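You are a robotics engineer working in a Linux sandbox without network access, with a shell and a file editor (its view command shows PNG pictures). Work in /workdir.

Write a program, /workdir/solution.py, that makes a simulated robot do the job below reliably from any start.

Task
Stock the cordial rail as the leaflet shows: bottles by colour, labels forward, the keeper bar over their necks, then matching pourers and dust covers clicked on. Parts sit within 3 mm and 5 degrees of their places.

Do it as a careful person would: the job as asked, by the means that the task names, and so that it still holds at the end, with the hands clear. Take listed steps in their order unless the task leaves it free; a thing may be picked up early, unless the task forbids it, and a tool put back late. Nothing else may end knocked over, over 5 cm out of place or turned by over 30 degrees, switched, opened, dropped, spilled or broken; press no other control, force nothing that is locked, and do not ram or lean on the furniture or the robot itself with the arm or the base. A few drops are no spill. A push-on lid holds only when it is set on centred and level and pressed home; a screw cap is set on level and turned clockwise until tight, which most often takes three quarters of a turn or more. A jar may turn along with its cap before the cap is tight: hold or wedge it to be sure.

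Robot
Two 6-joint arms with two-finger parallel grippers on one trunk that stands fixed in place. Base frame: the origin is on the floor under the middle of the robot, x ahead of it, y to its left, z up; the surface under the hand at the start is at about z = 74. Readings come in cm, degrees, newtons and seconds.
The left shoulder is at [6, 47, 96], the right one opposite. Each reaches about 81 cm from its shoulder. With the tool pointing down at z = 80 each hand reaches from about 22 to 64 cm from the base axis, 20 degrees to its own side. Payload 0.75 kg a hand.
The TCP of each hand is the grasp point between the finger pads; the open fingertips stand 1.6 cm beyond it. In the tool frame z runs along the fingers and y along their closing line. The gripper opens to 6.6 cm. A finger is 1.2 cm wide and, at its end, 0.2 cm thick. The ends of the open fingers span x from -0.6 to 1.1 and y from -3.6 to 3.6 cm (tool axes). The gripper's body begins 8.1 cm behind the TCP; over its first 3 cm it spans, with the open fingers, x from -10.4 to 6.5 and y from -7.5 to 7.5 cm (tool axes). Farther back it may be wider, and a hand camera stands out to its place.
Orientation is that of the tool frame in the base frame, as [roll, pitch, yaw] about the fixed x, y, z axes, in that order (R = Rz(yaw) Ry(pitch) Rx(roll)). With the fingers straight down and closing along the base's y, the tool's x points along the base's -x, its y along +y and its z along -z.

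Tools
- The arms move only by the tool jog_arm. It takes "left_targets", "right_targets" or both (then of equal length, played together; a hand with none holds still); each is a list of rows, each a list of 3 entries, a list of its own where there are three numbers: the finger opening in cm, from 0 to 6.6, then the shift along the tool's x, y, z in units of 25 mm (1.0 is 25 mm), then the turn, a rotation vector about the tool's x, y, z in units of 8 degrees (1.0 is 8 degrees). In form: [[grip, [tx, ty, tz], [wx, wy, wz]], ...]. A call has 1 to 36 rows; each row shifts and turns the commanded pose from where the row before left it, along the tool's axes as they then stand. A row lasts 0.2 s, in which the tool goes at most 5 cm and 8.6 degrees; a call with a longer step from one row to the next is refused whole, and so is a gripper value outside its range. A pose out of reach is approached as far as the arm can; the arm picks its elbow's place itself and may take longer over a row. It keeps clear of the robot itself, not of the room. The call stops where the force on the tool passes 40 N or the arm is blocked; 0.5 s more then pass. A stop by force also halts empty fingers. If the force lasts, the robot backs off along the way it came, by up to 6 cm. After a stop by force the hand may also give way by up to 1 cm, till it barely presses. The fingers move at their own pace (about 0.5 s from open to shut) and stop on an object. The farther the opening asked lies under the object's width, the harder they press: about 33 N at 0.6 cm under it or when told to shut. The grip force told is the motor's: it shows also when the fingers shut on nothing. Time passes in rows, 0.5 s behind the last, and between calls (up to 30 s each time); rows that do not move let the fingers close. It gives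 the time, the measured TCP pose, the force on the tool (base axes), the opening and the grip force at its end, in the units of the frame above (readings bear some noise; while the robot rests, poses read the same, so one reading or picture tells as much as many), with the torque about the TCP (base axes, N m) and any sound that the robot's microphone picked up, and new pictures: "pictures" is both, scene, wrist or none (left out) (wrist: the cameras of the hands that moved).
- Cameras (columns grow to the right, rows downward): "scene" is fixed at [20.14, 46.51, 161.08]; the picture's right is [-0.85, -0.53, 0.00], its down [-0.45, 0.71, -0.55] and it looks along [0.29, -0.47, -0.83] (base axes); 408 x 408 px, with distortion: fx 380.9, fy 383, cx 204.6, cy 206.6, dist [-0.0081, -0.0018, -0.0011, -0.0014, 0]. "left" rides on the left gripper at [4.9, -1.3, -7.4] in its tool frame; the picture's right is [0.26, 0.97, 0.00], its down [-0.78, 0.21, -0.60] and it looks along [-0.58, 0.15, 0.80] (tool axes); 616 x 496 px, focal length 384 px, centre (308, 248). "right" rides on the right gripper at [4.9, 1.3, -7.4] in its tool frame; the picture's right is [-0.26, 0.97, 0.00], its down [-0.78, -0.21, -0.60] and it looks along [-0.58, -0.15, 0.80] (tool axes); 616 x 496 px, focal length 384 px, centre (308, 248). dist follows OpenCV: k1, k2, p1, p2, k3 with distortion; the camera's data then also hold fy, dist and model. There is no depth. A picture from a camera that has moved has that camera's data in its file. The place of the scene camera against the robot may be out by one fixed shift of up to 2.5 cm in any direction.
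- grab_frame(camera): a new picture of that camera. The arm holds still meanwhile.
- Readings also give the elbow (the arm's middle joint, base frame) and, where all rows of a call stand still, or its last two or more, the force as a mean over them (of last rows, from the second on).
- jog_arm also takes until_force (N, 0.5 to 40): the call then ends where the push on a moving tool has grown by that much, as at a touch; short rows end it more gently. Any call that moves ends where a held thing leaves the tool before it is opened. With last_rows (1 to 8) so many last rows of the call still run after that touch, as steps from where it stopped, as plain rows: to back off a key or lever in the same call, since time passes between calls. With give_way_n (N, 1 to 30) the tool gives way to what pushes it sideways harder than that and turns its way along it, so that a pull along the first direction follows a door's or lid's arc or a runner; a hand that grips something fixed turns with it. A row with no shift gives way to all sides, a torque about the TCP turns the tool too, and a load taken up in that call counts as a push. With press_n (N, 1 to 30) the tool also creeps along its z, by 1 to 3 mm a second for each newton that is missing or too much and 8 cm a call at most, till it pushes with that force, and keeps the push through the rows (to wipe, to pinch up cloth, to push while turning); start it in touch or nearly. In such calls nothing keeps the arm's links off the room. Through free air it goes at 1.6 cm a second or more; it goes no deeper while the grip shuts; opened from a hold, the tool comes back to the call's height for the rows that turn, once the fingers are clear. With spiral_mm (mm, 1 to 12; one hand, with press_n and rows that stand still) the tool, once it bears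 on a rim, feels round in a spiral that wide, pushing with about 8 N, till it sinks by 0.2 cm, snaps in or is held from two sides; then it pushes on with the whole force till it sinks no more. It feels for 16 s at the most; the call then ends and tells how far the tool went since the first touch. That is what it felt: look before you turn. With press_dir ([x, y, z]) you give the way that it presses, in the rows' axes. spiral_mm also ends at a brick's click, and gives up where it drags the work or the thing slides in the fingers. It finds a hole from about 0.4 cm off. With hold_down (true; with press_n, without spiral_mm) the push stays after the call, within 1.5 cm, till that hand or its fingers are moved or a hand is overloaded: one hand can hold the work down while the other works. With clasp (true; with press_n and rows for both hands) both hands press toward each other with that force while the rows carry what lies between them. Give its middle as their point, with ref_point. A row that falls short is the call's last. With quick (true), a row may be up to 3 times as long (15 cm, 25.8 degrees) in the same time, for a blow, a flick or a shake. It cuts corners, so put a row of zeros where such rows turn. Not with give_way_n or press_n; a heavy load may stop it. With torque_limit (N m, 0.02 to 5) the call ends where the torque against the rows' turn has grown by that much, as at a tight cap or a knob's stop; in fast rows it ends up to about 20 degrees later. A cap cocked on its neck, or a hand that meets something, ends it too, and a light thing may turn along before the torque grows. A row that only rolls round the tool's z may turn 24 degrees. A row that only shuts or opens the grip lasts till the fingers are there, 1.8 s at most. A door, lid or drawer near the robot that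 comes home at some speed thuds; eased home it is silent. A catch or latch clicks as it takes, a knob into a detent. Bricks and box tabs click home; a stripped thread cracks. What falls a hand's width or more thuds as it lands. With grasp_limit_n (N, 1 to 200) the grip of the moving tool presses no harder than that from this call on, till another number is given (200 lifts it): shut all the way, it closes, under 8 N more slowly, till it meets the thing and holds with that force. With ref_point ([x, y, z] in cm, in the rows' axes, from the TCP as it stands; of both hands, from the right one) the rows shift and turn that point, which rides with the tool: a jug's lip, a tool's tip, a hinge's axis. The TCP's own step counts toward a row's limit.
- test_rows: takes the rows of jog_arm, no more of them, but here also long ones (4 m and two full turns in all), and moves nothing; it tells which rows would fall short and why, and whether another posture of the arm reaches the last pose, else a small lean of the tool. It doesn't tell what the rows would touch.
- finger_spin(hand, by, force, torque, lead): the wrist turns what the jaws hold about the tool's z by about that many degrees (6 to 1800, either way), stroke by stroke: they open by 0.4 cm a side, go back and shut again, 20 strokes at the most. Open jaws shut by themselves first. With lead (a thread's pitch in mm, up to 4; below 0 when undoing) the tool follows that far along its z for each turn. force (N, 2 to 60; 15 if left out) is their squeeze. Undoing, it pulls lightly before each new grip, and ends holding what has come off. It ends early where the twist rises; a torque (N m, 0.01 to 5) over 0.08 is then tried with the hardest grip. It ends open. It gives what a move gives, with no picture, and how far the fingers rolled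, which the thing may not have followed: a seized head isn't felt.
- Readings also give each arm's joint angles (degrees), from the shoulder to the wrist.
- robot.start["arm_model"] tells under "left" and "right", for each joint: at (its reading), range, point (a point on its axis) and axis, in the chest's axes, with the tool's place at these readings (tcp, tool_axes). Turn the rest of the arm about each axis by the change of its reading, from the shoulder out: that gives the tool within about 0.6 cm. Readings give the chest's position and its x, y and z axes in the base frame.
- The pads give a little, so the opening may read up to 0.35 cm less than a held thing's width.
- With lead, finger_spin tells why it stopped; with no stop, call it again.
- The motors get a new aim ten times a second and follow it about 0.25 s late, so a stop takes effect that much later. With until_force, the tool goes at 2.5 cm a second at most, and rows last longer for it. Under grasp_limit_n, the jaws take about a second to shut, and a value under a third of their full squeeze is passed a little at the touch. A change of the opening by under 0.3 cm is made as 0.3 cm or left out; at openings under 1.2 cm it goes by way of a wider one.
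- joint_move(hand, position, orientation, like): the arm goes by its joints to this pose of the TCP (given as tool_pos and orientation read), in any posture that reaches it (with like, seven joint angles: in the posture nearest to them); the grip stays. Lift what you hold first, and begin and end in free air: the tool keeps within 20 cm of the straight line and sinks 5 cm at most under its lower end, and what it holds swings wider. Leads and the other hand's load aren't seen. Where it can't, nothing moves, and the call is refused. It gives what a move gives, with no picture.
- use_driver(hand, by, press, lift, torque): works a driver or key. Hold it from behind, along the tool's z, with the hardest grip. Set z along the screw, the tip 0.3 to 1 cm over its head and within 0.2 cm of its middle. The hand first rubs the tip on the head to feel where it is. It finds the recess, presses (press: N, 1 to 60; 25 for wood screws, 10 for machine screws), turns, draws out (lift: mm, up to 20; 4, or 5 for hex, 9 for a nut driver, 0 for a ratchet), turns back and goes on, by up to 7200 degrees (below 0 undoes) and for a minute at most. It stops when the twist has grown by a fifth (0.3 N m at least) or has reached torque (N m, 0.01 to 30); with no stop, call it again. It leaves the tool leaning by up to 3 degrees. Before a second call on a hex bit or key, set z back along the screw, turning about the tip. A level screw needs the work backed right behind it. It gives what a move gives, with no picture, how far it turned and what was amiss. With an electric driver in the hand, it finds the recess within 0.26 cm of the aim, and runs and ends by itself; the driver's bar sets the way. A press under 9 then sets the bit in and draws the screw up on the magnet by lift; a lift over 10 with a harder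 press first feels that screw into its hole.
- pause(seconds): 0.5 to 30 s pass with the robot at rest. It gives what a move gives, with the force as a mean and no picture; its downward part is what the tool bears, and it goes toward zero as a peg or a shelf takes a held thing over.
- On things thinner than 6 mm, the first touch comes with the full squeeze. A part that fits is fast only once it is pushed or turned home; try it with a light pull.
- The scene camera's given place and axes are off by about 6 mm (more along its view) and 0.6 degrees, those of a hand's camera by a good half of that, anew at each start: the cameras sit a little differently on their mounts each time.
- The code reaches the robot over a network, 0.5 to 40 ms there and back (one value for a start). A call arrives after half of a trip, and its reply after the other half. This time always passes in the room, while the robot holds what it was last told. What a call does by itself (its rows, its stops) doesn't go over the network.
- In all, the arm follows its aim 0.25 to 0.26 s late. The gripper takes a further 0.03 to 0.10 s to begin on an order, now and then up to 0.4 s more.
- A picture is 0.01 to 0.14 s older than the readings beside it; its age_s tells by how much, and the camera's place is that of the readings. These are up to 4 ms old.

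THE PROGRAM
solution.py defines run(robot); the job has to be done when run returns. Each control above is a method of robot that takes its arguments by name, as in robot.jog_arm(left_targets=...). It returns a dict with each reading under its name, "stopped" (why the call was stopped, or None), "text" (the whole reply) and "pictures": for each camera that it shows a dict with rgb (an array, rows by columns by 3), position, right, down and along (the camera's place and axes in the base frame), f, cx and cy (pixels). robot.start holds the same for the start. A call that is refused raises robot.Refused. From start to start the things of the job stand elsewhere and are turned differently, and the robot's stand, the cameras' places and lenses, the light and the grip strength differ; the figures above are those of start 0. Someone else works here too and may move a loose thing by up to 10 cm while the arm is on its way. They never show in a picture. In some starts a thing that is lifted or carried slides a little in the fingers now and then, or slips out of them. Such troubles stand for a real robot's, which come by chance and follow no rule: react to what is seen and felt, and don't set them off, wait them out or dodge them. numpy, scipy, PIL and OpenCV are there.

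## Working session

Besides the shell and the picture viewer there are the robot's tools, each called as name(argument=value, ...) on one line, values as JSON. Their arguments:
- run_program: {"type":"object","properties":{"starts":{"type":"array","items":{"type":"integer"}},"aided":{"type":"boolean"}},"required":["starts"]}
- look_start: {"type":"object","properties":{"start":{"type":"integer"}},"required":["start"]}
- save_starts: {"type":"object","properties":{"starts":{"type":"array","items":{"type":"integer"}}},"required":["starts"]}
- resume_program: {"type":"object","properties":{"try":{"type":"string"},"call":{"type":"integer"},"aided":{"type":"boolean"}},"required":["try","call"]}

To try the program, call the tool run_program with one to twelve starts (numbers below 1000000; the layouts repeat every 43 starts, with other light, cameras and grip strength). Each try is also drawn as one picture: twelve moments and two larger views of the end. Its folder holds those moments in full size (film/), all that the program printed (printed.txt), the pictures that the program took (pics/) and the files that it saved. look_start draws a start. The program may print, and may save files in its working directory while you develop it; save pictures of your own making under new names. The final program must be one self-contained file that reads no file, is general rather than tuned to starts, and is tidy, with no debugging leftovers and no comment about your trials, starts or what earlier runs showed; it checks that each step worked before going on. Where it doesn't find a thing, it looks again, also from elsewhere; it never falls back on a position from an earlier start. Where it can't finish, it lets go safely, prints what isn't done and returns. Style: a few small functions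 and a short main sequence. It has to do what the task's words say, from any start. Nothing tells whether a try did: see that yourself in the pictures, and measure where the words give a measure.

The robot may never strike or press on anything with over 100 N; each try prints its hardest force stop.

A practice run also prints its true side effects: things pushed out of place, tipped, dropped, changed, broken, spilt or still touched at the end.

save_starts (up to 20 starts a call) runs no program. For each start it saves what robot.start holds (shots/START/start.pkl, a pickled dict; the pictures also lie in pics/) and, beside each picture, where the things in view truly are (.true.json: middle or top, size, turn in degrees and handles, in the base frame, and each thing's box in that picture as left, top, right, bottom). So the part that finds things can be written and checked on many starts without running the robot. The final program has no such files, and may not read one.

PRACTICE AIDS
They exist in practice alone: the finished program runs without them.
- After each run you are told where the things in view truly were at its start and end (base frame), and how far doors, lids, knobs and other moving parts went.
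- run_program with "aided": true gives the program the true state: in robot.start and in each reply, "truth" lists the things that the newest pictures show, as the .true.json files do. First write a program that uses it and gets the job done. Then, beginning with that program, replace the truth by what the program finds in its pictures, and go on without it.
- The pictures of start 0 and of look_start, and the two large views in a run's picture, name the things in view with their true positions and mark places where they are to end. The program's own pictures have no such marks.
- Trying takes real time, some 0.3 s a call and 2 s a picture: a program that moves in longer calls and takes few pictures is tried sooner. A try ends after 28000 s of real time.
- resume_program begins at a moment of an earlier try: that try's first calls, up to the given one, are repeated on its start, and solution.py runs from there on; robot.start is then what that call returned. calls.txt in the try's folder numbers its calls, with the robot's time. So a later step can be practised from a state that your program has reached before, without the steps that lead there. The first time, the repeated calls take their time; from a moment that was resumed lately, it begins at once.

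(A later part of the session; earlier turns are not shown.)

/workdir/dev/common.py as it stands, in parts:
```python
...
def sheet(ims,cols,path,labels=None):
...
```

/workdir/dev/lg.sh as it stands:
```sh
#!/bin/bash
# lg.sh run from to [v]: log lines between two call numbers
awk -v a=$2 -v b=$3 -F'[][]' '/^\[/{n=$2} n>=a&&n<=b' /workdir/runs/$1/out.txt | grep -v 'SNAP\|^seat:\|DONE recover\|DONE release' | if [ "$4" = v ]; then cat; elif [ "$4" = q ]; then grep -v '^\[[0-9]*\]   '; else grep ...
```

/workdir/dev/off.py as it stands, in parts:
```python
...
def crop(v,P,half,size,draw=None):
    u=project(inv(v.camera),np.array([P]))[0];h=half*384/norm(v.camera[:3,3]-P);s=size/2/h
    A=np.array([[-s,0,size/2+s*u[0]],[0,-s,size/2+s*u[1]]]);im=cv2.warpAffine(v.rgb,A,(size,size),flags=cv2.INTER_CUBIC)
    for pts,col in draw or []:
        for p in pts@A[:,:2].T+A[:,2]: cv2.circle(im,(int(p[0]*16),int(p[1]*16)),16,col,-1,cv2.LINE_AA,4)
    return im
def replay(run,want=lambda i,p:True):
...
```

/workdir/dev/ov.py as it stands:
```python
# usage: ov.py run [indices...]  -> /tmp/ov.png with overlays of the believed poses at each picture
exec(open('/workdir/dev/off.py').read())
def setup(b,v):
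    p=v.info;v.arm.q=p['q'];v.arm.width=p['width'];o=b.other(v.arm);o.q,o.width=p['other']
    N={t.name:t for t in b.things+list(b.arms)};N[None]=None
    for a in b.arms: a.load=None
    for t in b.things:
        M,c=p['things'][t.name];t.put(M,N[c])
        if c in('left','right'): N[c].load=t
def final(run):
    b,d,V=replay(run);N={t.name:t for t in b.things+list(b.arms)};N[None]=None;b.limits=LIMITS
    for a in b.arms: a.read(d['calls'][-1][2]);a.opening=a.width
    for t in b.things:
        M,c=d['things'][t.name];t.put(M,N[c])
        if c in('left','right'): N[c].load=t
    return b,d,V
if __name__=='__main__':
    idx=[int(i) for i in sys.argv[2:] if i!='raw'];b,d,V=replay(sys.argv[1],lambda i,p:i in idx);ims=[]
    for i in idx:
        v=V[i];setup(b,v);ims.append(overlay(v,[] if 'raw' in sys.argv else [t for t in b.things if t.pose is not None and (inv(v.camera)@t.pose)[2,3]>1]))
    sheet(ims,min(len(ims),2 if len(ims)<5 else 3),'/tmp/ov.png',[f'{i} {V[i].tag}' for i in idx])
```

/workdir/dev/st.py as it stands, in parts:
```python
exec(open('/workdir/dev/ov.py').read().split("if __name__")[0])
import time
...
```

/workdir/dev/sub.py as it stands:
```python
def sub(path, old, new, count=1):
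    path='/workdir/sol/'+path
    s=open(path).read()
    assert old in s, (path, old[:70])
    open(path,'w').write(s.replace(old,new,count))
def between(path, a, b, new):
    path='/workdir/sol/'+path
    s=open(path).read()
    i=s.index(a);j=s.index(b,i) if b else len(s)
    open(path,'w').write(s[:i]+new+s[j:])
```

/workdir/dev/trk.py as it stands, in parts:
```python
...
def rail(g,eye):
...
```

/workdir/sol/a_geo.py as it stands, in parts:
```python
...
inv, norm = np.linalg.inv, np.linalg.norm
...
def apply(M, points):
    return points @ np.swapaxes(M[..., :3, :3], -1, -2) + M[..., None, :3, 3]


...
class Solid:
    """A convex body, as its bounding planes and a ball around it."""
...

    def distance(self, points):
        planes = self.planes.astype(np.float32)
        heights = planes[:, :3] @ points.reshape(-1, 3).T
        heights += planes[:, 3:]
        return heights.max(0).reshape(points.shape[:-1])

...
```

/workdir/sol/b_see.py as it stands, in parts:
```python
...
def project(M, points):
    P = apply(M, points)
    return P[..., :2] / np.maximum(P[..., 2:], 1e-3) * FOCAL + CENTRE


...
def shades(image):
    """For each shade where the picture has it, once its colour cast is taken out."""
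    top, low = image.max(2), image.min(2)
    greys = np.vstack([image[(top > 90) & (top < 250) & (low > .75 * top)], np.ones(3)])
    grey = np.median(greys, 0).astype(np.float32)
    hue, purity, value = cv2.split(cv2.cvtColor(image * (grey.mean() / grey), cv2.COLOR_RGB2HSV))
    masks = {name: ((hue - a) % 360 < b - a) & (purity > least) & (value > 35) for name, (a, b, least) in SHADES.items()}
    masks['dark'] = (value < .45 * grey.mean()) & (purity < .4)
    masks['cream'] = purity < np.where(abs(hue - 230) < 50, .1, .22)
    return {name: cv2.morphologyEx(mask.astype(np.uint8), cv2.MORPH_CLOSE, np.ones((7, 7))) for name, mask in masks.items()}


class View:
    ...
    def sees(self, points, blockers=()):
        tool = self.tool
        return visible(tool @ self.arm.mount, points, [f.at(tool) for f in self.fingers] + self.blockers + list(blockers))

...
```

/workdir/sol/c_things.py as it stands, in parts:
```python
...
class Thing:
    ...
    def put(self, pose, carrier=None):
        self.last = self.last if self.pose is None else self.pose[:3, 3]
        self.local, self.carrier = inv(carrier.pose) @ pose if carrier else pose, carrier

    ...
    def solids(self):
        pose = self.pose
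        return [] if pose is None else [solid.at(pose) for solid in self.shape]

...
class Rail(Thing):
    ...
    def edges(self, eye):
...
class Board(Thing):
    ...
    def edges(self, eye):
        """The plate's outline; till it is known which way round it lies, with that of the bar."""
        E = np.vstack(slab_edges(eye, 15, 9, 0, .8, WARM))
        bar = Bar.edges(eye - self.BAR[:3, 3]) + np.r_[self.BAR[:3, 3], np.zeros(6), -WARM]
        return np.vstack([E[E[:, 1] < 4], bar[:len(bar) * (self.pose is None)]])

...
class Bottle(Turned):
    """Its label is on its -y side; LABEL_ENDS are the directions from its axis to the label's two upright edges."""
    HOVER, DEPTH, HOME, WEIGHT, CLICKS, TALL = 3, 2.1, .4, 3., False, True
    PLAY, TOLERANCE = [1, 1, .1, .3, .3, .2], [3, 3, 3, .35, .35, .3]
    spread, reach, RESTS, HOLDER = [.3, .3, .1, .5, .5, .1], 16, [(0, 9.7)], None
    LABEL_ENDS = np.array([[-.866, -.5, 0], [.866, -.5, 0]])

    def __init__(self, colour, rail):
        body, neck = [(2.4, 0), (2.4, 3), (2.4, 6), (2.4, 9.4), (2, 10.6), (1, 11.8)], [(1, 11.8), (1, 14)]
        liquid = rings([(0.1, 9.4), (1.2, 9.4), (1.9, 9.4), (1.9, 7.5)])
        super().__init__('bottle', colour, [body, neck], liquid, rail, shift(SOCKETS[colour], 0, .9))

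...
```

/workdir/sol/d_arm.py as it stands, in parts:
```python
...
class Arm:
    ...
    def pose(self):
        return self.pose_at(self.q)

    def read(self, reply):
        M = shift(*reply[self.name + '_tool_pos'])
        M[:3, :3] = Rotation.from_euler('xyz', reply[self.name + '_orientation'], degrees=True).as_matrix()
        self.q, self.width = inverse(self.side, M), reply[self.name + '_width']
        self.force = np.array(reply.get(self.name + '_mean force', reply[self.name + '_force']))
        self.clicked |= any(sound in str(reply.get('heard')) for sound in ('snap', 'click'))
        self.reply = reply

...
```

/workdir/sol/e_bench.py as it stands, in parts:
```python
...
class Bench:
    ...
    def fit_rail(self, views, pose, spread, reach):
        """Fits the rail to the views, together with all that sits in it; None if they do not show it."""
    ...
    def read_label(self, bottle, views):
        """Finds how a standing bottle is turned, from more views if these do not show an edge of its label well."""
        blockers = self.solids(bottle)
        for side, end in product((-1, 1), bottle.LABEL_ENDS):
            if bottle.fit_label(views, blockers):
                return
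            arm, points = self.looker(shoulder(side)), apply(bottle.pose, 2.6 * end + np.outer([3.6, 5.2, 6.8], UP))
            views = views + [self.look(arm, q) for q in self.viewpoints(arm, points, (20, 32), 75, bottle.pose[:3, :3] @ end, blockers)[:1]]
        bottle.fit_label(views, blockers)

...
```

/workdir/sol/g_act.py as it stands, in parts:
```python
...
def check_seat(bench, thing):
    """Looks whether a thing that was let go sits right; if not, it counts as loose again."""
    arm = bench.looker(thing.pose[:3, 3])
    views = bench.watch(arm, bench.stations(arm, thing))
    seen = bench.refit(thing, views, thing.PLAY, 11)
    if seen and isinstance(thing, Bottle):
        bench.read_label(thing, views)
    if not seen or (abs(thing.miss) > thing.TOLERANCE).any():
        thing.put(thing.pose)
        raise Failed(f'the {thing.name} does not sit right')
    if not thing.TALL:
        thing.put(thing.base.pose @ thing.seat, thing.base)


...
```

View /tmp/ov.png

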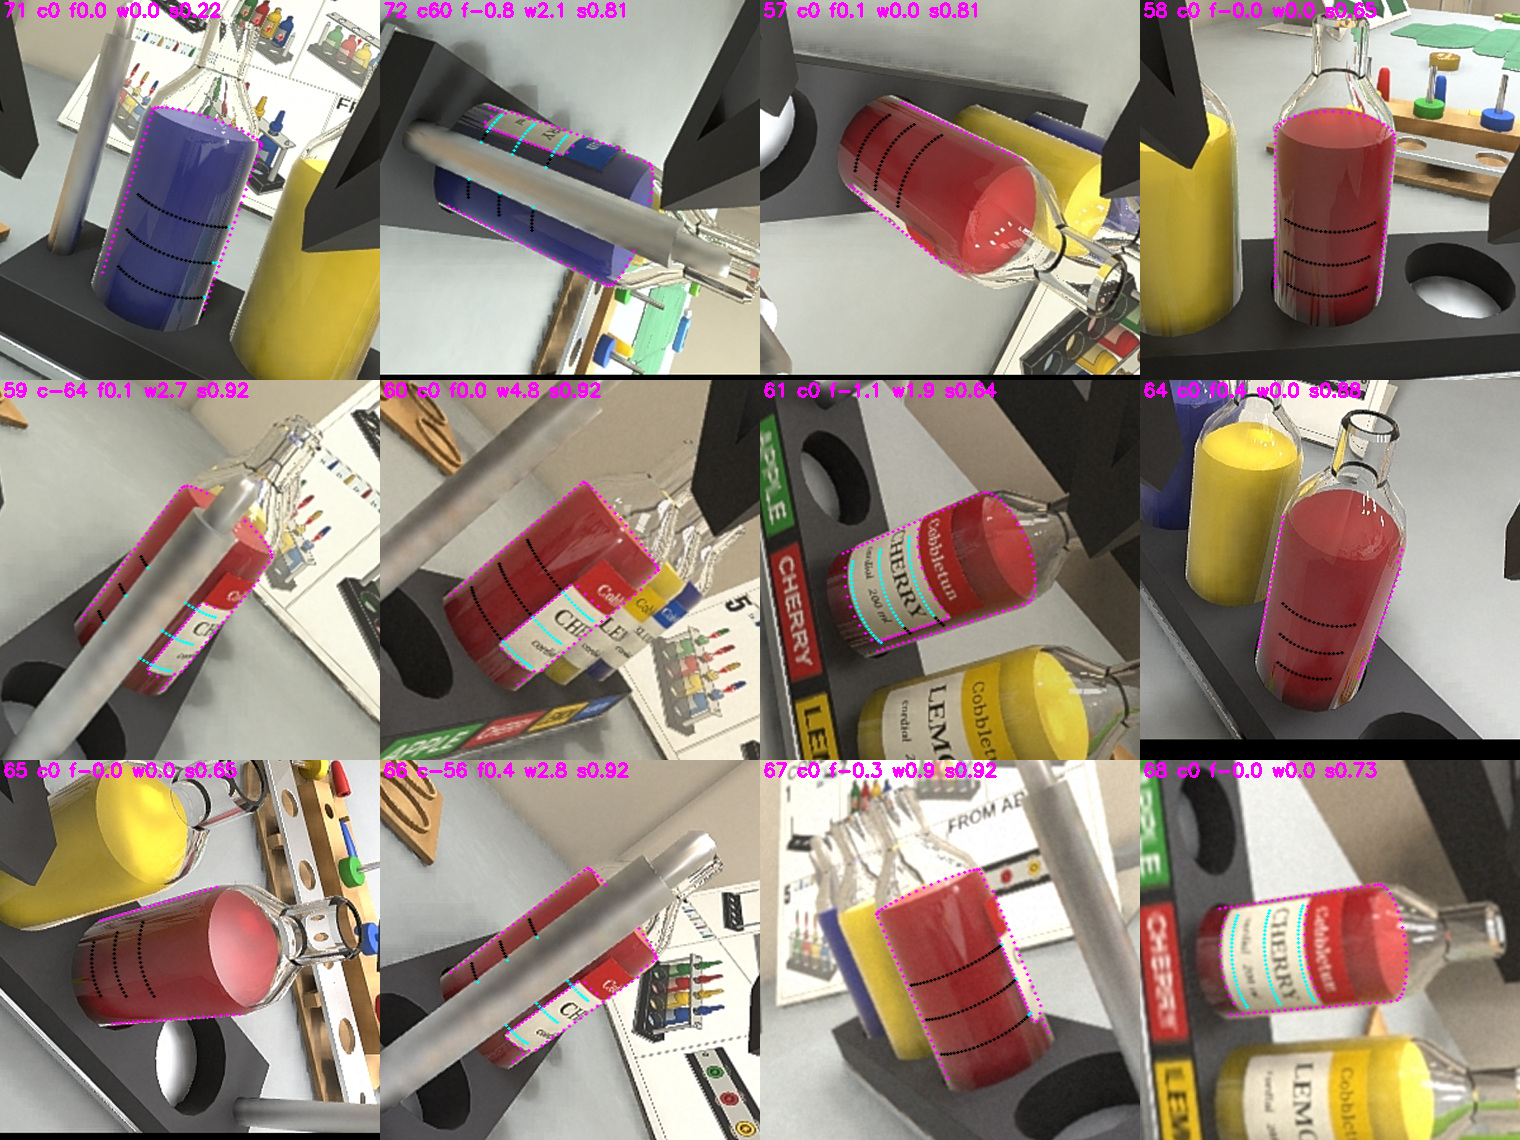

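```bash
cd /workdir; python3 - <<'E'
exec(open('/workdir/dev/sub.py').read())
sub('a_geo.py','''    def distance(self, points):''','''    def grown(self, margin):
        return Solid(self.planes - [0, 0, 0, margin], self.centre, self.radius + 2 * margin)

    def distance(self, points):''')
sub('b_see.py',"masks['cream'] = purity < np.where(abs(hue - 230) < 50, .1, .22)","masks['cream'] = (purity < np.where(abs(hue - 230) < 50, .1, .22)) & ~masks['dark']")
sub('e_bench.py',"        blockers = self.solids(bottle)\n","        blockers = [solid.grown(.4) for solid in self.solids(bottle)]\n")
sub('c_things.py',"[1, 1, .1, .3, .3, .2], [3, 3, 3, .35, .35, .3]","[1, 1, .1, .3, .3, .3], [3, 3, 2.7, .6, .6, .5]")
sub('g_act.py',"""    if not thing.TALL:
        thing.put(thing.base.pose @ thing.seat, thing.base)
""","""    thing.put(thing.base.pose @ thing.seat, thing.base)
""")
E
grep -h "NONE" runs/037_*/out.txt | grep " fit " | wc -l; for r in runs/037_*; do grep -H " fit .*NONE" $r/out.txt | sed 's/runs.037_//; s/.out.txt//; s/  */ /g'; done | paste - - | cut -c1-150
```

```text
37
start1:[82] fit green bottle NONE 6 0.6 pic 34	start1:[100] fit green bottle NONE 10 0.77 pic 39
start1:[113] fit green bottle NONE 5 0.62 pic 43	start1:[425] fit green bottle NONE 5 0.62 pic 86
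start1:[433] fit green bottle NONE 4 0.5 pic 89	start1:[443] fit green bottle NONE 3 0.43 pic 93
start1:[454] fit green bottle NONE 4 0.57 pic 97	start1:[467] fit green bottle NONE 6 0.6 pic 101
start1:[482] fit green bottle NONE 7 0.7 pic 105	start10:[967] fit red pourer NONE 165 0.54 pic 298
start2:[1035] fit yellow dust cover NONE 13 0.57 pic 169	start24:[582] fit green pourer NONE 4 1.0 pic 98
start24:[584] fit green pourer NONE 4 1.0 pic 99	start24:[954] fit yellow dust cover NONE 10 0.5 pic 146
start3:[695] fit red pourer NONE 79 0.47 pic 117	start3:[942] fit green dust cover NONE 20 0.4 pic 150
start4:[683] fit red pourer NONE 10 0.83 pic 109	start4:[685] fit red pourer NONE 10 0.83 pic 110
start4:[1019] fit red dust cover NONE 15 0.68 pic 152	start4:[1072] fit red dust cover NONE 17 0.71 pic 160
start5:[302] fit blue bottle NONE 79 0.44 pic 61	start5:[320] fit blue bottle NONE 70 0.4 pic 63
start5:[687] fit yellow pourer NONE 1 0.5 pic 112	start5:[689] fit yellow pourer NONE 1 1.0 pic 113
start6:[614] fit red pourer NONE 2 1.0 pic 104	start6:[616] fit red pourer NONE 2 1.0 pic 105
start6:[689] fit yellow pourer NONE 3 0.75 pic 115	start6:[691] fit yellow pourer NONE 5 1.0 pic 116
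start6:[863] fit green dust cover NONE 15 0.56 pic 143	start7:[293] fit blue bottle NONE 140 0.44 pic 57
start7:[493] fit green pourer NONE 99 0.54 pic 86	start7:[502] fit green pourer NONE 84 0.48 pic 89
start7:[558] fit red pourer NONE 10 0.59 pic 97	start8:[805] fit yellow pourer NONE 8 0.8 pic 128
start8:[807] fit yellow pourer NONE 6 0.55 pic 129	start9:[719] fit blue pourer NONE 1 0.5 pic 125
start9:[721] fit blue pourer NONE 1 1.0 pic 126	
```

```bash
cd /workdir; cat > dev/mv.py <<'E'
# usage: mv.py name run:idx ...  -> crops round the named thing with overlay (thing chosen by load or name substring)
exec(open('/workdir/dev/ov.py').read().split("if __name__")[0])
ims=[];lab=[];half=float(os.environ.get('H',8));size=int(os.environ.get('S',380))
for a in sys.argv[1:]:
    run,idx,name=a.split(':');idx=[int(i) for i in idx.split(',')];b,d,V=replay(run if '_' in run else f'*{run}',lambda i,p:i in idx)
    for i in idx:
        v=V[i];setup(b,v);t=next(x for x in b.things if all(w in x.name for w in name.split('-')))
        if os.environ.get('FIX'):
            f=b.fit_rail([v],b.rail.pose,[.5,.5,1,.4,.4,.3],16)
            if f: v.fix=b.rail.pose@inv(f.pose)
        M=inv(v.camera)@t.pose;E=t.edges(inv(M)[:3,3]);s=v.sees(apply(t.pose,E[:,:3]),b.solids(t));u=project(M,E[:,:3])
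        ims.append(crop(v,apply(t.pose,t.points).mean(0),half,size,[] if os.environ.get('RAW') else [(u[s],(255,0,255)),(u[~s],(0,255,255))]));lab.append(f'{run[-7:]} {i}')
sheet(ims,min(len(ims),1540//size),'/tmp/ov.png',lab)
E
python3 dev/mv.py 037_start1:34,39:green-bottle 037_start5:60,61,62,63:blue-bottle 037_start3:116,117:red-pourer 037_start7:85,86,88,89:green-pourer; dev/lg.sh 037_start1 66 84 q; dev/lg.sh 037_start5 295 303;  dev/lg.sh 037_start3 688 696; dev/lg.sh 037_start7 487 494
```

```text
[74] LABEL green bottle extra 2 err 0.2
[74] DONE locate green bottle [47.36 47.57 81.8] yaw -105.4 tilt 0.2 truth ([47.4, 47.4, 81.8], -106.0, 0) t 374
[74] ROUTE green bottle 3.0 left w 2.0 3.6 3.6 tilt 43 cam under at [0.03 0.01 13.53] -> tilt 43 cam under at [0.03 0.01 13.53] cpu 0.5
[82] FAIL pick the green bottle is not where it was
[298] DONE carry blue bottle [55.79 16.54 86.49] yaw 80.1 tilt 0.1 truth ([55.7, 16.5, 86.3], 82.0, 1) t 746
[302] anchor 79 0.62 [0.21 0.21 0.21 -0.26 0.14 -0.13] cam [39.91 8.6 92.]
[302] anchor 192 0.78 [0.01 0.17 0.36 -0.16 0.1 0.04] cam [62.46 -8.41 98.39]
[302] fit blue bottle NONE 79 0.44 pic 61
[302] FAIL aim the blue bottle is not seen in the hand
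[302] ROUTE blue bottle 0.6 left w 2.0 0.0 3.6 tilt 18 cam over at [0.2 0.16 13.33] -> tilt 18 cam over at [0.2 0.16 13.33] cpu 0.1
[688] fit red pourer 78 0.74 turn [1.7 2.21 -0.22] move [-0.08 0.2 -0.43] pic 115
[688] DONE pick red pourer [29.83 -23.66 79.13] yaw 130.4 tilt 95.4 truth ([30.2, -23.9, 79.6], -127.0, 93) t 1475
[691] DONE carry red pourer [52.15 1.68 93.36] yaw -2.1 tilt 0.7 truth ([51.7, 1.6, 93.5], -158.0, 4) t 1486
[695] anchor 154 0.74 [0.31 -0.06 0.34 -0.01 0. -0.01] cam [38.88 19.13 101.14]
[695] anchor 173 0.71 [-0.07 0.18 0.35 -0.04 0.03 0.06] cam [57.27 19.33 98.74]
[695] fit red pourer NONE 79 0.47 pic 117
[695] FAIL aim the red pourer is not seen in the hand
[696] fit red pourer 63 0.68 turn [1.19 -4.54 0.18] move [-0.26 -0.05 0.16] pic 118
[696] ROUTE red pourer 2.3 right w 2.72 0.0 4.32 tilt 58 cam under at [-0.96 -0.26 3.29] -> tilt 53 cam under at [-0.96 -0.26 3.29] cpu 0.1
[488] DONE carry green pourer [54.59 8.6 93.28] yaw -158.7 tilt 0.9 truth ([55.1, 8.7, 93.2], 113.0, 1) t 1014
[493] anchor 170 0.74 [0.44 -0.02 -2.26 0.04 -0.11 0.05] cam [44.76 -4.98 97.92]
[493] anchor 259 0.72 [0.39 0.1 -0.03 -0.19 0.05 0.03] cam [61.9 -5.78 97.58]
[493] fit green pourer NONE 99 0.54 pic 86
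[493] FAIL aim the green pourer is not seen in the hand
[494] ROUTE green pourer 2.5 left w 2.72 0.0 4.32 tilt 72 cam over at [-0.04 -0.32 2.02] -> tilt 71 cam over at [-0.04 -0.32 2.02] cpu 0.1
```

View /tmp/ov.png

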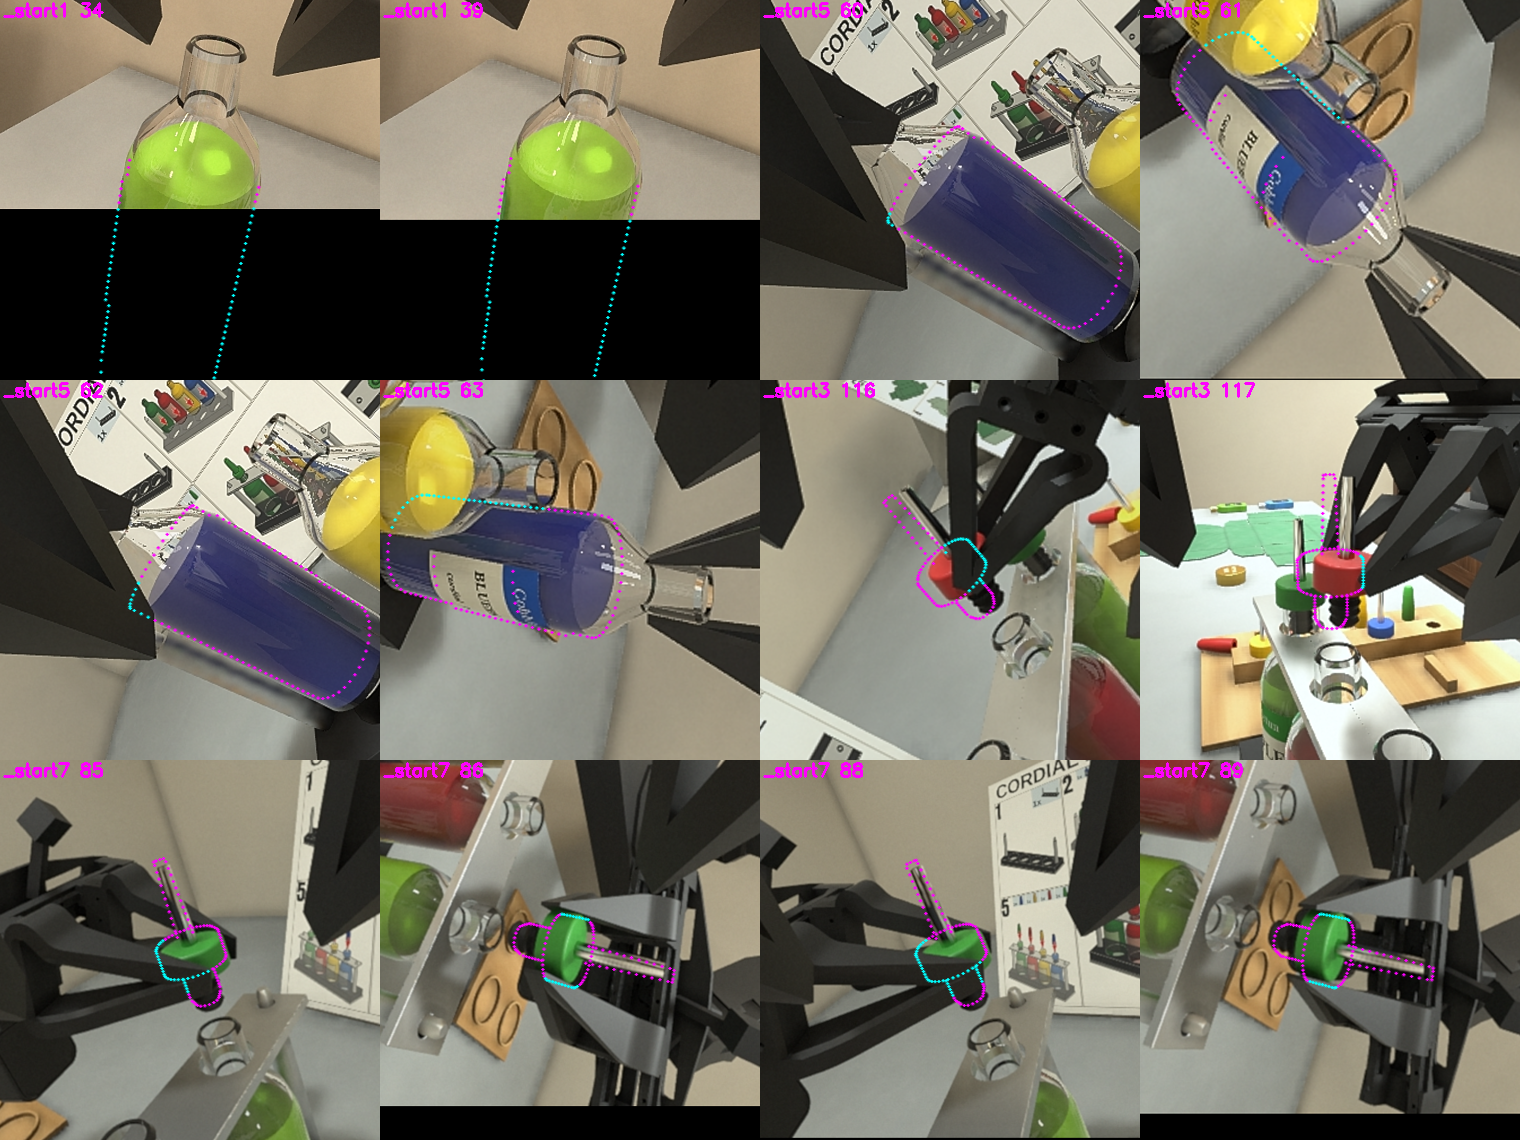

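```bash
cd /workdir; wc -l sol/*.py; ls dev; cat sol/a_geo.py sol/b_see.py
```

```text
  216 sol/a_geo.py
  195 sol/b_see.py
  360 sol/c_things.py
  314 sol/d_arm.py
  256 sol/e_bench.py
  156 sol/f_plan.py
  269 sol/g_act.py
 1766 total
an1.py
cal1.py
cal2.py
cal3.py
cal4.py
cal5.py
cal6.py
cal7.py
calls.py
common.py
ex_base.py
fin.py
fing.py
fr.py
fr2.py
fr3.py
kin.py
layout.py
lg.sh
log.py
mk.sh
mock.py
mv.py
off.py
old
ov.py
prof.py
st.py
sub.py
t_b1.py
t_b2.py
t_c1.py
t_c2.py
t_c3.py
t_cal.py
t_d1.py
t_e1.py
t_full.py
t_give.py
t_l1.py
t_servo.py
t_servo2.py
t_servo3.py
t_survey.py
trace.py
trk.py
wrap.py
yaw.py
"""Stock the cordial rail: bottles, keeper bar, pourers, dust covers. Units: cm, degrees, newtons."""
from collections import namedtuple
from contextlib import suppress
from itertools import product

import cv2
import numpy as np
from scipy.ndimage import map_coordinates
from scipy.spatial import ConvexHull
from scipy.spatial.transform import Rotation

inv, norm = np.linalg.inv, np.linalg.norm
UP = np.array([0., 0., 1.])
TABLE = 74.
rng = np.random.default_rng(0)


class Failed(Exception):
    """A step did not work; the message says which."""


# ---------------------------------------------------------------- geometry

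def turn(axis, angle):
    """Poses (4 x 4) turned about a coordinate axis; angle may be an array."""
    a = np.radians(angle)
    M = np.tile(np.eye(4), np.shape(a) + (1, 1))
    i, j = (axis + 1) % 3, (axis + 2) % 3
    M[..., i, i] = M[..., j, j] = np.cos(a)
    M[..., j, i] = np.sin(a)
    M[..., i, j] = -np.sin(a)
    return M


def shift(x=0., y=0., z=0.):
    """Shifted poses; x, y and z may be arrays."""
    xyz = np.stack(np.broadcast_arrays(x, y, z), -1)
    M = np.tile(np.eye(4), xyz.shape[:-1] + (1, 1))
    M[..., :3, 3] = xyz
    return M


def twist(v):
    """The pose of a rotation vector followed by a shift."""
    M = shift(*v[3:6])
    M[:3, :3] = cv2.Rodrigues(np.radians(np.array(v[:3], float)))[0]
    return M


def untwist(M):
    return np.concatenate([Rotation.from_matrix(M[..., :3, :3]).as_rotvec(degrees=True), M[..., :3, 3]], -1)


def apply(M, points):
    return points @ np.swapaxes(M[..., :3, :3], -1, -2) + M[..., None, :3, 3]


def tool_pose(point, heading=0., tilt=0., roll=0.):
    """The tool at a point, its fingers leaning from straight down toward a heading."""
    return shift(*point) @ turn(2, heading) @ turn(1, 180 - tilt) @ turn(2, roll)


def levelled(M):
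    """The pose on the table that lies under M."""
    return shift(*M[:2, 3], TABLE) @ turn(2, untwist(M)[2])


def blend(A, B, t):
    """The pose part way along the straight line from A to B."""
    return A @ twist(untwist(inv(A) @ B) * t)


def jacobian(f, x, h=1e-3):
    r = f(x)
    return r, np.array([(f(x + h * e) - r) / h for e in np.eye(len(x))]).T


def wrap(angle):
    return (angle + 180) % 360 - 180


# -------------------------------------------------------------- kinematics

UPPER, FORE, HAND = (5.955, 0, 30.), 30., 19.98
LOW, HIGH = np.array([-170, -95, 24, -168, 14, -168]), np.array([170, 66, 160, 168, 120, 168])


def shoulder(side):
    """side is -1 for the left arm and 1 for the right."""
    return np.array([6., -47. * side, 96.])


def links(side, q):
    """The poses of elbow, wrist and tool at these joint angles."""
    q = np.moveaxis(q, -1, 0)
    elbow = shift(*shoulder(side)) @ turn(2, side * q[0]) @ turn(1, q[1]) @ shift(*UPPER)
    wrist = elbow @ turn(1, q[2]) @ shift(z=FORE)
    return elbow, wrist, wrist @ turn(2, side * q[3]) @ turn(1, q[4]) @ turn(2, side * q[5]) @ shift(z=HAND)


def forward(side, q):
    return links(side, q)[2]


def inverse(side, M):
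    """Joint angles for tool poses, with the elbow up; NaN where a pose is out of reach."""
    x, y, z = np.moveaxis(M[..., :3, 3] - HAND * M[..., :3, 2] - shoulder(side), -1, 0)
    a, crank, d = norm(UPPER), np.arctan2(UPPER[0], UPPER[2]), np.sqrt(x * x + y * y + z * z)
    with np.errstate(invalid='ignore'):
        q3 = np.degrees(np.arccos((d * d - a * a - FORE ** 2) / (2 * a * FORE)) + crank)
        q2 = np.degrees(np.arctan2(np.hypot(x, y), z) - np.arccos((d * d + a * a - FORE ** 2) / (2 * a * d)) - crank)
    q1 = np.degrees(np.arctan2(y, x))
    W = turn(1, -q2 - q3) @ turn(2, -q1) @ M
    q4, q5, q6 = np.degrees([np.arctan2(W[..., 1, 2], W[..., 0, 2]), np.arccos(np.clip(W[..., 2, 2], -1, 1)),
                             np.arctan2(W[..., 2, 1], -W[..., 2, 0])])
    return np.stack([side * q1, q2, q3, side * q4, q5, side * q6], -1)


# ------------------------------------------------------------------ solids

class Solid:
    """A convex body, as its bounding planes and a ball around it."""

    def __init__(self, planes, centre, radius):
        self.planes, self.centre, self.radius = planes, centre, radius

    def at(self, M):
        return Solid(self.planes @ inv(M), M[:3, :3] @ self.centre + M[:3, 3], self.radius)

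    def grown(self, margin):
        return Solid(self.planes - [0, 0, 0, margin], self.centre, self.radius + 2 * margin)

    def distance(self, points):
        planes = self.planes.astype(np.float32)
        heights = planes[:, :3] @ points.reshape(-1, 3).T
        heights += planes[:, 3:]
        return heights.max(0).reshape(points.shape[:-1])

    def hides(self, points, eye):
        """Which points cannot be seen from the eye; the last 2 mm of a ray do not count."""
        a = points @ self.planes[:, :3].T + self.planes[:, 3]
        b = self.planes[:, :3] @ eye + self.planes[:, 3]
        t = a / (a - b + 1e-12)
        enter, leave = np.where(a > b, t, -np.inf).max(-1), np.where(a <= b, t, np.inf).min(-1)
        return (np.maximum(enter, .2 / norm(points - eye, axis=-1)) < np.minimum(leave, 1))


def hull(points):
    points = np.array(points, float)
    centre = (points.min(0) + points.max(0)) / 2
    planes = ConvexHull(points).equations
    _, first = np.unique(planes.round(4), axis=0, return_index=True)
    return Solid(planes[first], centre, norm(points - centre, axis=1).max())


def grid(xs, ys, zs):
    return np.array([[x, y, z] for x in xs for y in ys for z in zs], float)


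def box(xs, ys, zs):
    return hull(grid(xs, ys, zs))


def rings(profile, x=0., y=0., n=10):
    """Points on the circles (radius, height) round an upright axis."""
    a = np.arange(n) * 2 * np.pi / n
    return np.vstack([np.c_[x + r * np.cos(a), y + r * np.sin(a), np.full(n, z)] for r, z in profile])


def post(radius, low, high, x=0., y=0.):
    return hull(rings([(radius, low), (radius, high)], x, y))


def clearance(poses, points, solids, least):
    """Lowers least to the distance from the points, moved to each of the poses, to the solids."""
    middle = points.mean(0)
    middles, radius = apply(poses, middle[None])[:, 0].astype(np.float32), norm(points - middle, axis=1).max()
    least = np.where(np.isnan(middles[:, 0]), -np.inf, least)
    rows, points = poses[:, :3].astype(np.float32), np.c_[points, np.ones(len(points))].astype(np.float32)
    centres = np.array([solid.centre for solid in solids]).reshape(-1, 3)
    outside = np.maximum(np.nanmin(middles, 0, initial=1e3) - centres, centres - np.nanmax(middles, 0, initial=-1e3))
    for solid, gap in zip(solids, norm(outside.clip(0), axis=1) - radius - least.max(initial=0)):
        near = gap < solid.radius and (solid.distance(middles) < radius + least) & (least > -1)
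        if np.any(near):
            least[near] = np.minimum(least[near], solid.distance(points @ np.swapaxes(rows[near], 1, 2)).min(1))
    return least


def finger(side, zs, n=3):
    """Points on the outline of one shut finger at some depths along the tool."""
    points = []
    for z in zs:
        t = min(1., (1.66 - z) / 7.2)
        points.append(grid(np.linspace(-.25 - 2.55 * t, .9 + 1.9 * t, n), side * np.array([0, .24 + 2.1 * t]), [z]))
    return np.vstack(points)


BODY = [np.vstack([grid(np.linspace(-2.3, 2.3, n), np.linspace(-7.3, 7.3, 3 * n), [z]) for n, z in ((4, -7.5), (2, -10.8))]),
        grid([3.8, 6.5], [-2.3, 0, 2.3], [-7.3, -10]),
        grid([-10.9, -8.5, -6], [-2.4, 0, 2.4], [-10.5, -14.2]),
        rings([(3.2, -13), (3.2, -16), (4, -19), (4, -22)], n=6)]
BODY_SOLIDS, FINGER_SOLIDS = [hull(points) for points in BODY], [hull(finger(s, [1.66, -5.5, -8.1])) for s in (-1, 1)]
HAND_POINTS = ([(finger(s, [1.66, 1.25, .8, .3, -.2, -.8, -1.4], 4), s, 0) for s in (-1, 1)] +
               [(finger(s, [-2.2, -3.2, -4.3, -5.5, -6.8], 5), s, .3) for s in (-1, 1)] +
               [(points, 0, .8) for points in BODY])


def hand_solids(opening):
    return [solid.at(shift(y=s * opening / 2)) for s, solid in zip((-1, 1), FINGER_SOLIDS)] + BODY_SOLIDS


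def hand_room(tools, opening, solids, least=2.5):
    """The clearance of a hand at each pose, if under least; its coarser parts count as a little larger than they are."""
    for points, s, extra in HAND_POINTS:
        least = clearance(tools @ shift(y=s * opening / 2), points, solids, least + extra) - extra
    return least

# ------------------------------------------------------------- edge fitting
# An outline is an array with a row for each point: place, tangent, outward direction, and the
# weights on red, green and blue that are greater inside the edge than outside (all 0: any step).

FOCAL, CENTRE, SIZE = 384., np.array([308., 248.]), np.array([616, 496])
DARK, ANY, WARM = np.full(3, -1 / 3), np.zeros(3), np.array([.6, 0, -.6])
SHADES = dict(red=(-20, 14, .36), yellow=(41, 66, .58), green=(75, 150, .33), blue=(200, 260, .28), wood=(18, 66, .25))
CELL = .5
GROUND = grid(np.arange(22, 78, CELL), np.arange(-50, 50, CELL), [TABLE]).reshape(112, 200, 3)


def outline(places, tangents, outward, weights):
    return np.hstack(np.broadcast_arrays(places, tangents, outward, weights))


def line(a, b, outward, weights, n):
    a, b = np.array(a, float), np.array(b, float)
    return outline(a + np.outer((np.arange(n) + .5) / n, b - a), (b - a) / norm(b - a), outward, weights)


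def circle(centre, radius, sense, weights, n):
    a = (np.arange(n) + .5) * 2 * np.pi / n
    out = np.c_[np.cos(a), np.sin(a), 0 * a]
    return outline(centre + radius * out, np.cross(UP, out), sense * out, weights)


def turned(profile, eye, weights, n=40, pitch=.15):
    """The silhouette of a convex turned body; its profile runs from the bottom rim to the top rim."""
    P = np.array([(0, profile[0][1]), *profile, (0, profile[-1][1])], float)
    normals = np.diff(P, axis=0)[:, ::-1] * [1, -1]
    normals /= norm(normals, axis=1)[:, None]
    across, bearing, rows = np.hypot(*eye[:2]), np.arctan2(eye[1], eye[0]), []
    for (r, z), below, above in zip(P[1:-1], normals, normals[1:]):
        rim = circle([0, 0, z], r, 1, weights, n)
        faces = [np.c_[f[0] * rim[:, 6:8], np.full(n, f[1])] for f in (below, above)]
        shown = [(f * (eye - rim[:, :3])).sum(1) > 0 for f in faces]
        rim[:, 6:9] = faces[0] + faces[1]
        rows.append(rim[shown[0] != shown[1]])
    for (r0, z0), (r1, z1), f in zip(P[1:-2], P[2:-1], normals[1:]):
        c = (r0 - f[1] / f[0] * (eye[2] - z0)) / (across + 1e-9)
        for a in bearing + np.array([-1, 1]) * np.arccos(c) if abs(c) < 1 else []:
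            out = np.array([np.cos(a), np.sin(a), 0])
            rows.append(line(r0 * out + z0 * UP, r1 * out + z1 * UP, out, weights, int(abs(z1 - z0) / pitch) + 1))
    return np.vstack(rows)


def moved(M, E):
    return np.c_[apply(M, E[:, :3]), E[:, 3:6] @ M[:3, :3].T, E[:, 6:9] @ M[:3, :3].T, E[:, 9:]]


def project(M, points):
    P = apply(M, points)
    return P[..., :2] / np.maximum(P[..., 2:], 1e-3) * FOCAL + CENTRE


def sample(image, u):
    """The image at the points u, with NaN outside of it."""
    return np.stack([map_coordinates(image[..., c], [u[..., 1], u[..., 0]], order=1, cval=np.nan)
                     for c in range(image.shape[2])], -1)


def find_steps(image, u, normals, weights, reach):
    """How far along each normal the best fitting step in the image lies, and whether there is one."""
    s = np.arange(-reach - 1, reach + 1.01, .5)
    values = sample(image, u[:, None] + normals[:, None] * s[:, None])
    steps, s, i = values[:, :-2] - values[:, 2:], s[1:-1], np.arange(len(u))
    g = np.where(weights.any(1)[:, None], (steps * weights[:, None]).sum(2), norm(steps, axis=2) / 1.7)
    g = np.nan_to_num(g, nan=-1)
    k = np.clip(np.argmax(np.minimum(g, 20 + g / 4) * (1 - .5 * abs(s) / (reach + 1)), 1), 2, len(s) - 3)
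    around = np.arange(-2, 3)
    w = np.clip(g[i[:, None], k[:, None] + around] - .3 * g[i, k][:, None], 0, None)
    d = s[k] + .5 * (w @ around) / (w.sum(1) + 1e-9)
    return d, (g[i, k] > 4) & (abs(d) < reach)


def shades(image):
    """For each shade where the picture has it, once its colour cast is taken out."""
    top, low = image.max(2), image.min(2)
    greys = np.vstack([image[(top > 90) & (top < 250) & (low > .75 * top)], np.ones(3)])
    grey = np.median(greys, 0).astype(np.float32)
    hue, purity, value = cv2.split(cv2.cvtColor(image * (grey.mean() / grey), cv2.COLOR_RGB2HSV))
    masks = {name: ((hue - a) % 360 < b - a) & (purity > least) & (value > 35) for name, (a, b, least) in SHADES.items()}
    masks['dark'] = (value < .45 * grey.mean()) & (purity < .4)
    masks['cream'] = (purity < np.where(abs(hue - 230) < 50, .1, .22)) & ~masks['dark']
    return {name: cv2.morphologyEx(mask.astype(np.uint8), cv2.MORPH_CLOSE, np.ones((7, 7))) for name, mask in masks.items()}


class View:
    """A picture of a hand's camera, with the arm's state and the solids that block the sight in it."""

    def __init__(self, arm, rgb, blockers=()):
        self.arm, self.q, self.fix = arm, arm.q, np.eye(4)
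        self.image = cv2.GaussianBlur(rgb.astype(np.float32), (0, 0), .6)
        self.shades = shades(self.image)
        self.fingers, self.blockers = hand_solids(arm.width - .1)[:2], list(blockers)

    @property
    def tool(self):
        return self.fix @ self.arm.pose_at(self.q)

    @property
    def camera(self):
        return self.tool @ self.arm.mount

    def sees(self, points, blockers=()):
        tool = self.tool
        return visible(tool @ self.arm.mount, points, [f.at(tool) for f in self.fingers] + self.blockers + list(blockers))

    def has(self, shade, points):
        u = np.clip(project(inv(self.camera), points).round(), 0, SIZE - 1).astype(int)
        return self.shades[shade][u[..., 1], u[..., 0]]

    def ground(self, image, z):
        """An image of this view laid onto a level plane, on the cells of GROUND; NaN where it is not seen."""
        points = GROUND.reshape(-1, 3) + z * UP
        values = sample(image[..., None].astype(np.float32), project(inv(self.camera), points))[:, 0]
        return np.where(self.sees(points), values, np.nan).reshape(GROUND.shape[:2])


def visible(camera, points, solids):
    """Which points a camera has in its picture, with none of the solids before them."""
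    eye = camera[:3, 3]
    seen = (abs(project(inv(camera), points) - CENTRE) < SIZE / 2 - 4).all(1)
    if seen.any():
        middle = points[seen].mean(0)
        ray, radius = middle - eye, norm(points[seen] - middle, axis=1).max()
        for solid in solids:
            t = np.clip((solid.centre - eye) @ ray / (ray @ ray), 0, 1)
            if norm(eye + t * ray - solid.centre) < solid.radius + radius:
                seen[seen] = ~solid.hides(points[seen], eye)
    return seen


class Fit:
    """Moves a pose till the outline that edges(eye) gives lies on the steps in the views.

    spread tells how far the pose may be off, as a turn and a shift along the axes of frame (else its own).
    """

    def __init__(self, views, edges, pose, spread, reach=16, blockers=(), frame=None):
        self.pose, self.bias = pose, 0.
        F = np.eye(4) if frame is None else inv(pose) @ frame
        A = jacobian(lambda v: np.r_[untwist(inv(F) @ twist(v) @ F), v[6]], np.zeros(7))[1]
        prior = A.T @ np.diag(np.r_[spread, .3] ** -2.) @ A
        for r in [r for r in (40, 30, 22, 16, 11, 7, 5, 3, 2, 2) if r <= reach]:
            found = [self.match(view, edges, r, blockers) for view in views]
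            for _ in range(3):
                J, miss, ok = (np.concatenate(a) for a in zip(*[self.linearise(*f) for f in found]))
                w = ok / (1 + (4 * miss / r) ** 2) ** 2 / (r / 3) ** 2
                H = J.T @ (J * w[:, None])
                step = np.linalg.solve(H + prior, J.T @ (w * miss) + prior @ np.r_[untwist(inv(pose) @ self.pose), self.bias])
                self.pose, self.bias = self.pose @ twist(-step), self.bias - step[6]
        self.count = int((ok & (abs(miss) < 1.2)).sum())
        self.share = self.count / max(len(ok), 1)
        self.doubt = np.sqrt(np.diag(inv(H + prior)))
        self.information = H[:6, :6] - np.outer(H[6, :6], H[6, :6]) / (H[6, 6] + prior[6, 6])

    def match(self, view, edges, reach, blockers):
        to_camera = inv(view.camera)
        M = to_camera @ self.pose
        E = edges(inv(M)[:3, 3])
        E = E[view.sees(apply(self.pose, E[:, :3]), blockers)]
        u = project(M, E[:, :3])
        along, out = (project(M, E[:, :3] + .01 * E[:, k:k + 3]) - u for k in (3, 6))
        n = along[:, ::-1] * [1, -1]
        n *= (np.sign((n * out).sum(1)) / (norm(n, axis=1) + 1e-12))[:, None]
        d, ok = find_steps(view.image, u, n, E[:, 9:], reach)
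        return to_camera, E[:, :3], u + n * d[:, None], n, ok

    def linearise(self, to_camera, X, targets, n, ok):
        M = to_camera @ self.pose
        P = apply(M, X)
        g = (np.c_[n, -(n * P[:, :2]).sum(1) / P[:, 2]] * FOCAL / P[:, 2:]) @ M[:3, :3]
        miss = ((project(M, X) - targets) * n).sum(1) + self.bias
        return np.c_[np.radians(np.cross(X, g)), g, np.ones(len(X))], miss, ok


def best(fits):
    """The best of the fits that are not None, if any."""
    return max(filter(None, fits), key=lambda fit: fit.count * fit.share, default=None)


def best_place(evidence, template, yaws):
    """The level pose at which template(x, y) agrees best with the evidence on the cells of GROUND."""
    r = np.arange(-20, 20.01, CELL)
    x, y = np.meshgrid(r, r, indexing='ij')
    places = []
    for yaw in yaws:
        c, s = np.cos(np.radians(yaw)), np.sin(np.radians(yaw))
        kernel = template(c * x + s * y, c * y - s * x).astype(np.float32)
        score = cv2.filter2D(np.nan_to_num(evidence).astype(np.float32), -1, kernel, borderType=cv2.BORDER_CONSTANT)
        places.append((score.max(), *GROUND.reshape(-1, 3)[score.argmax()], yaw))
    _, x, y, z, yaw = max(places)
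    return shift(x, y, z) @ turn(2, yaw)
```

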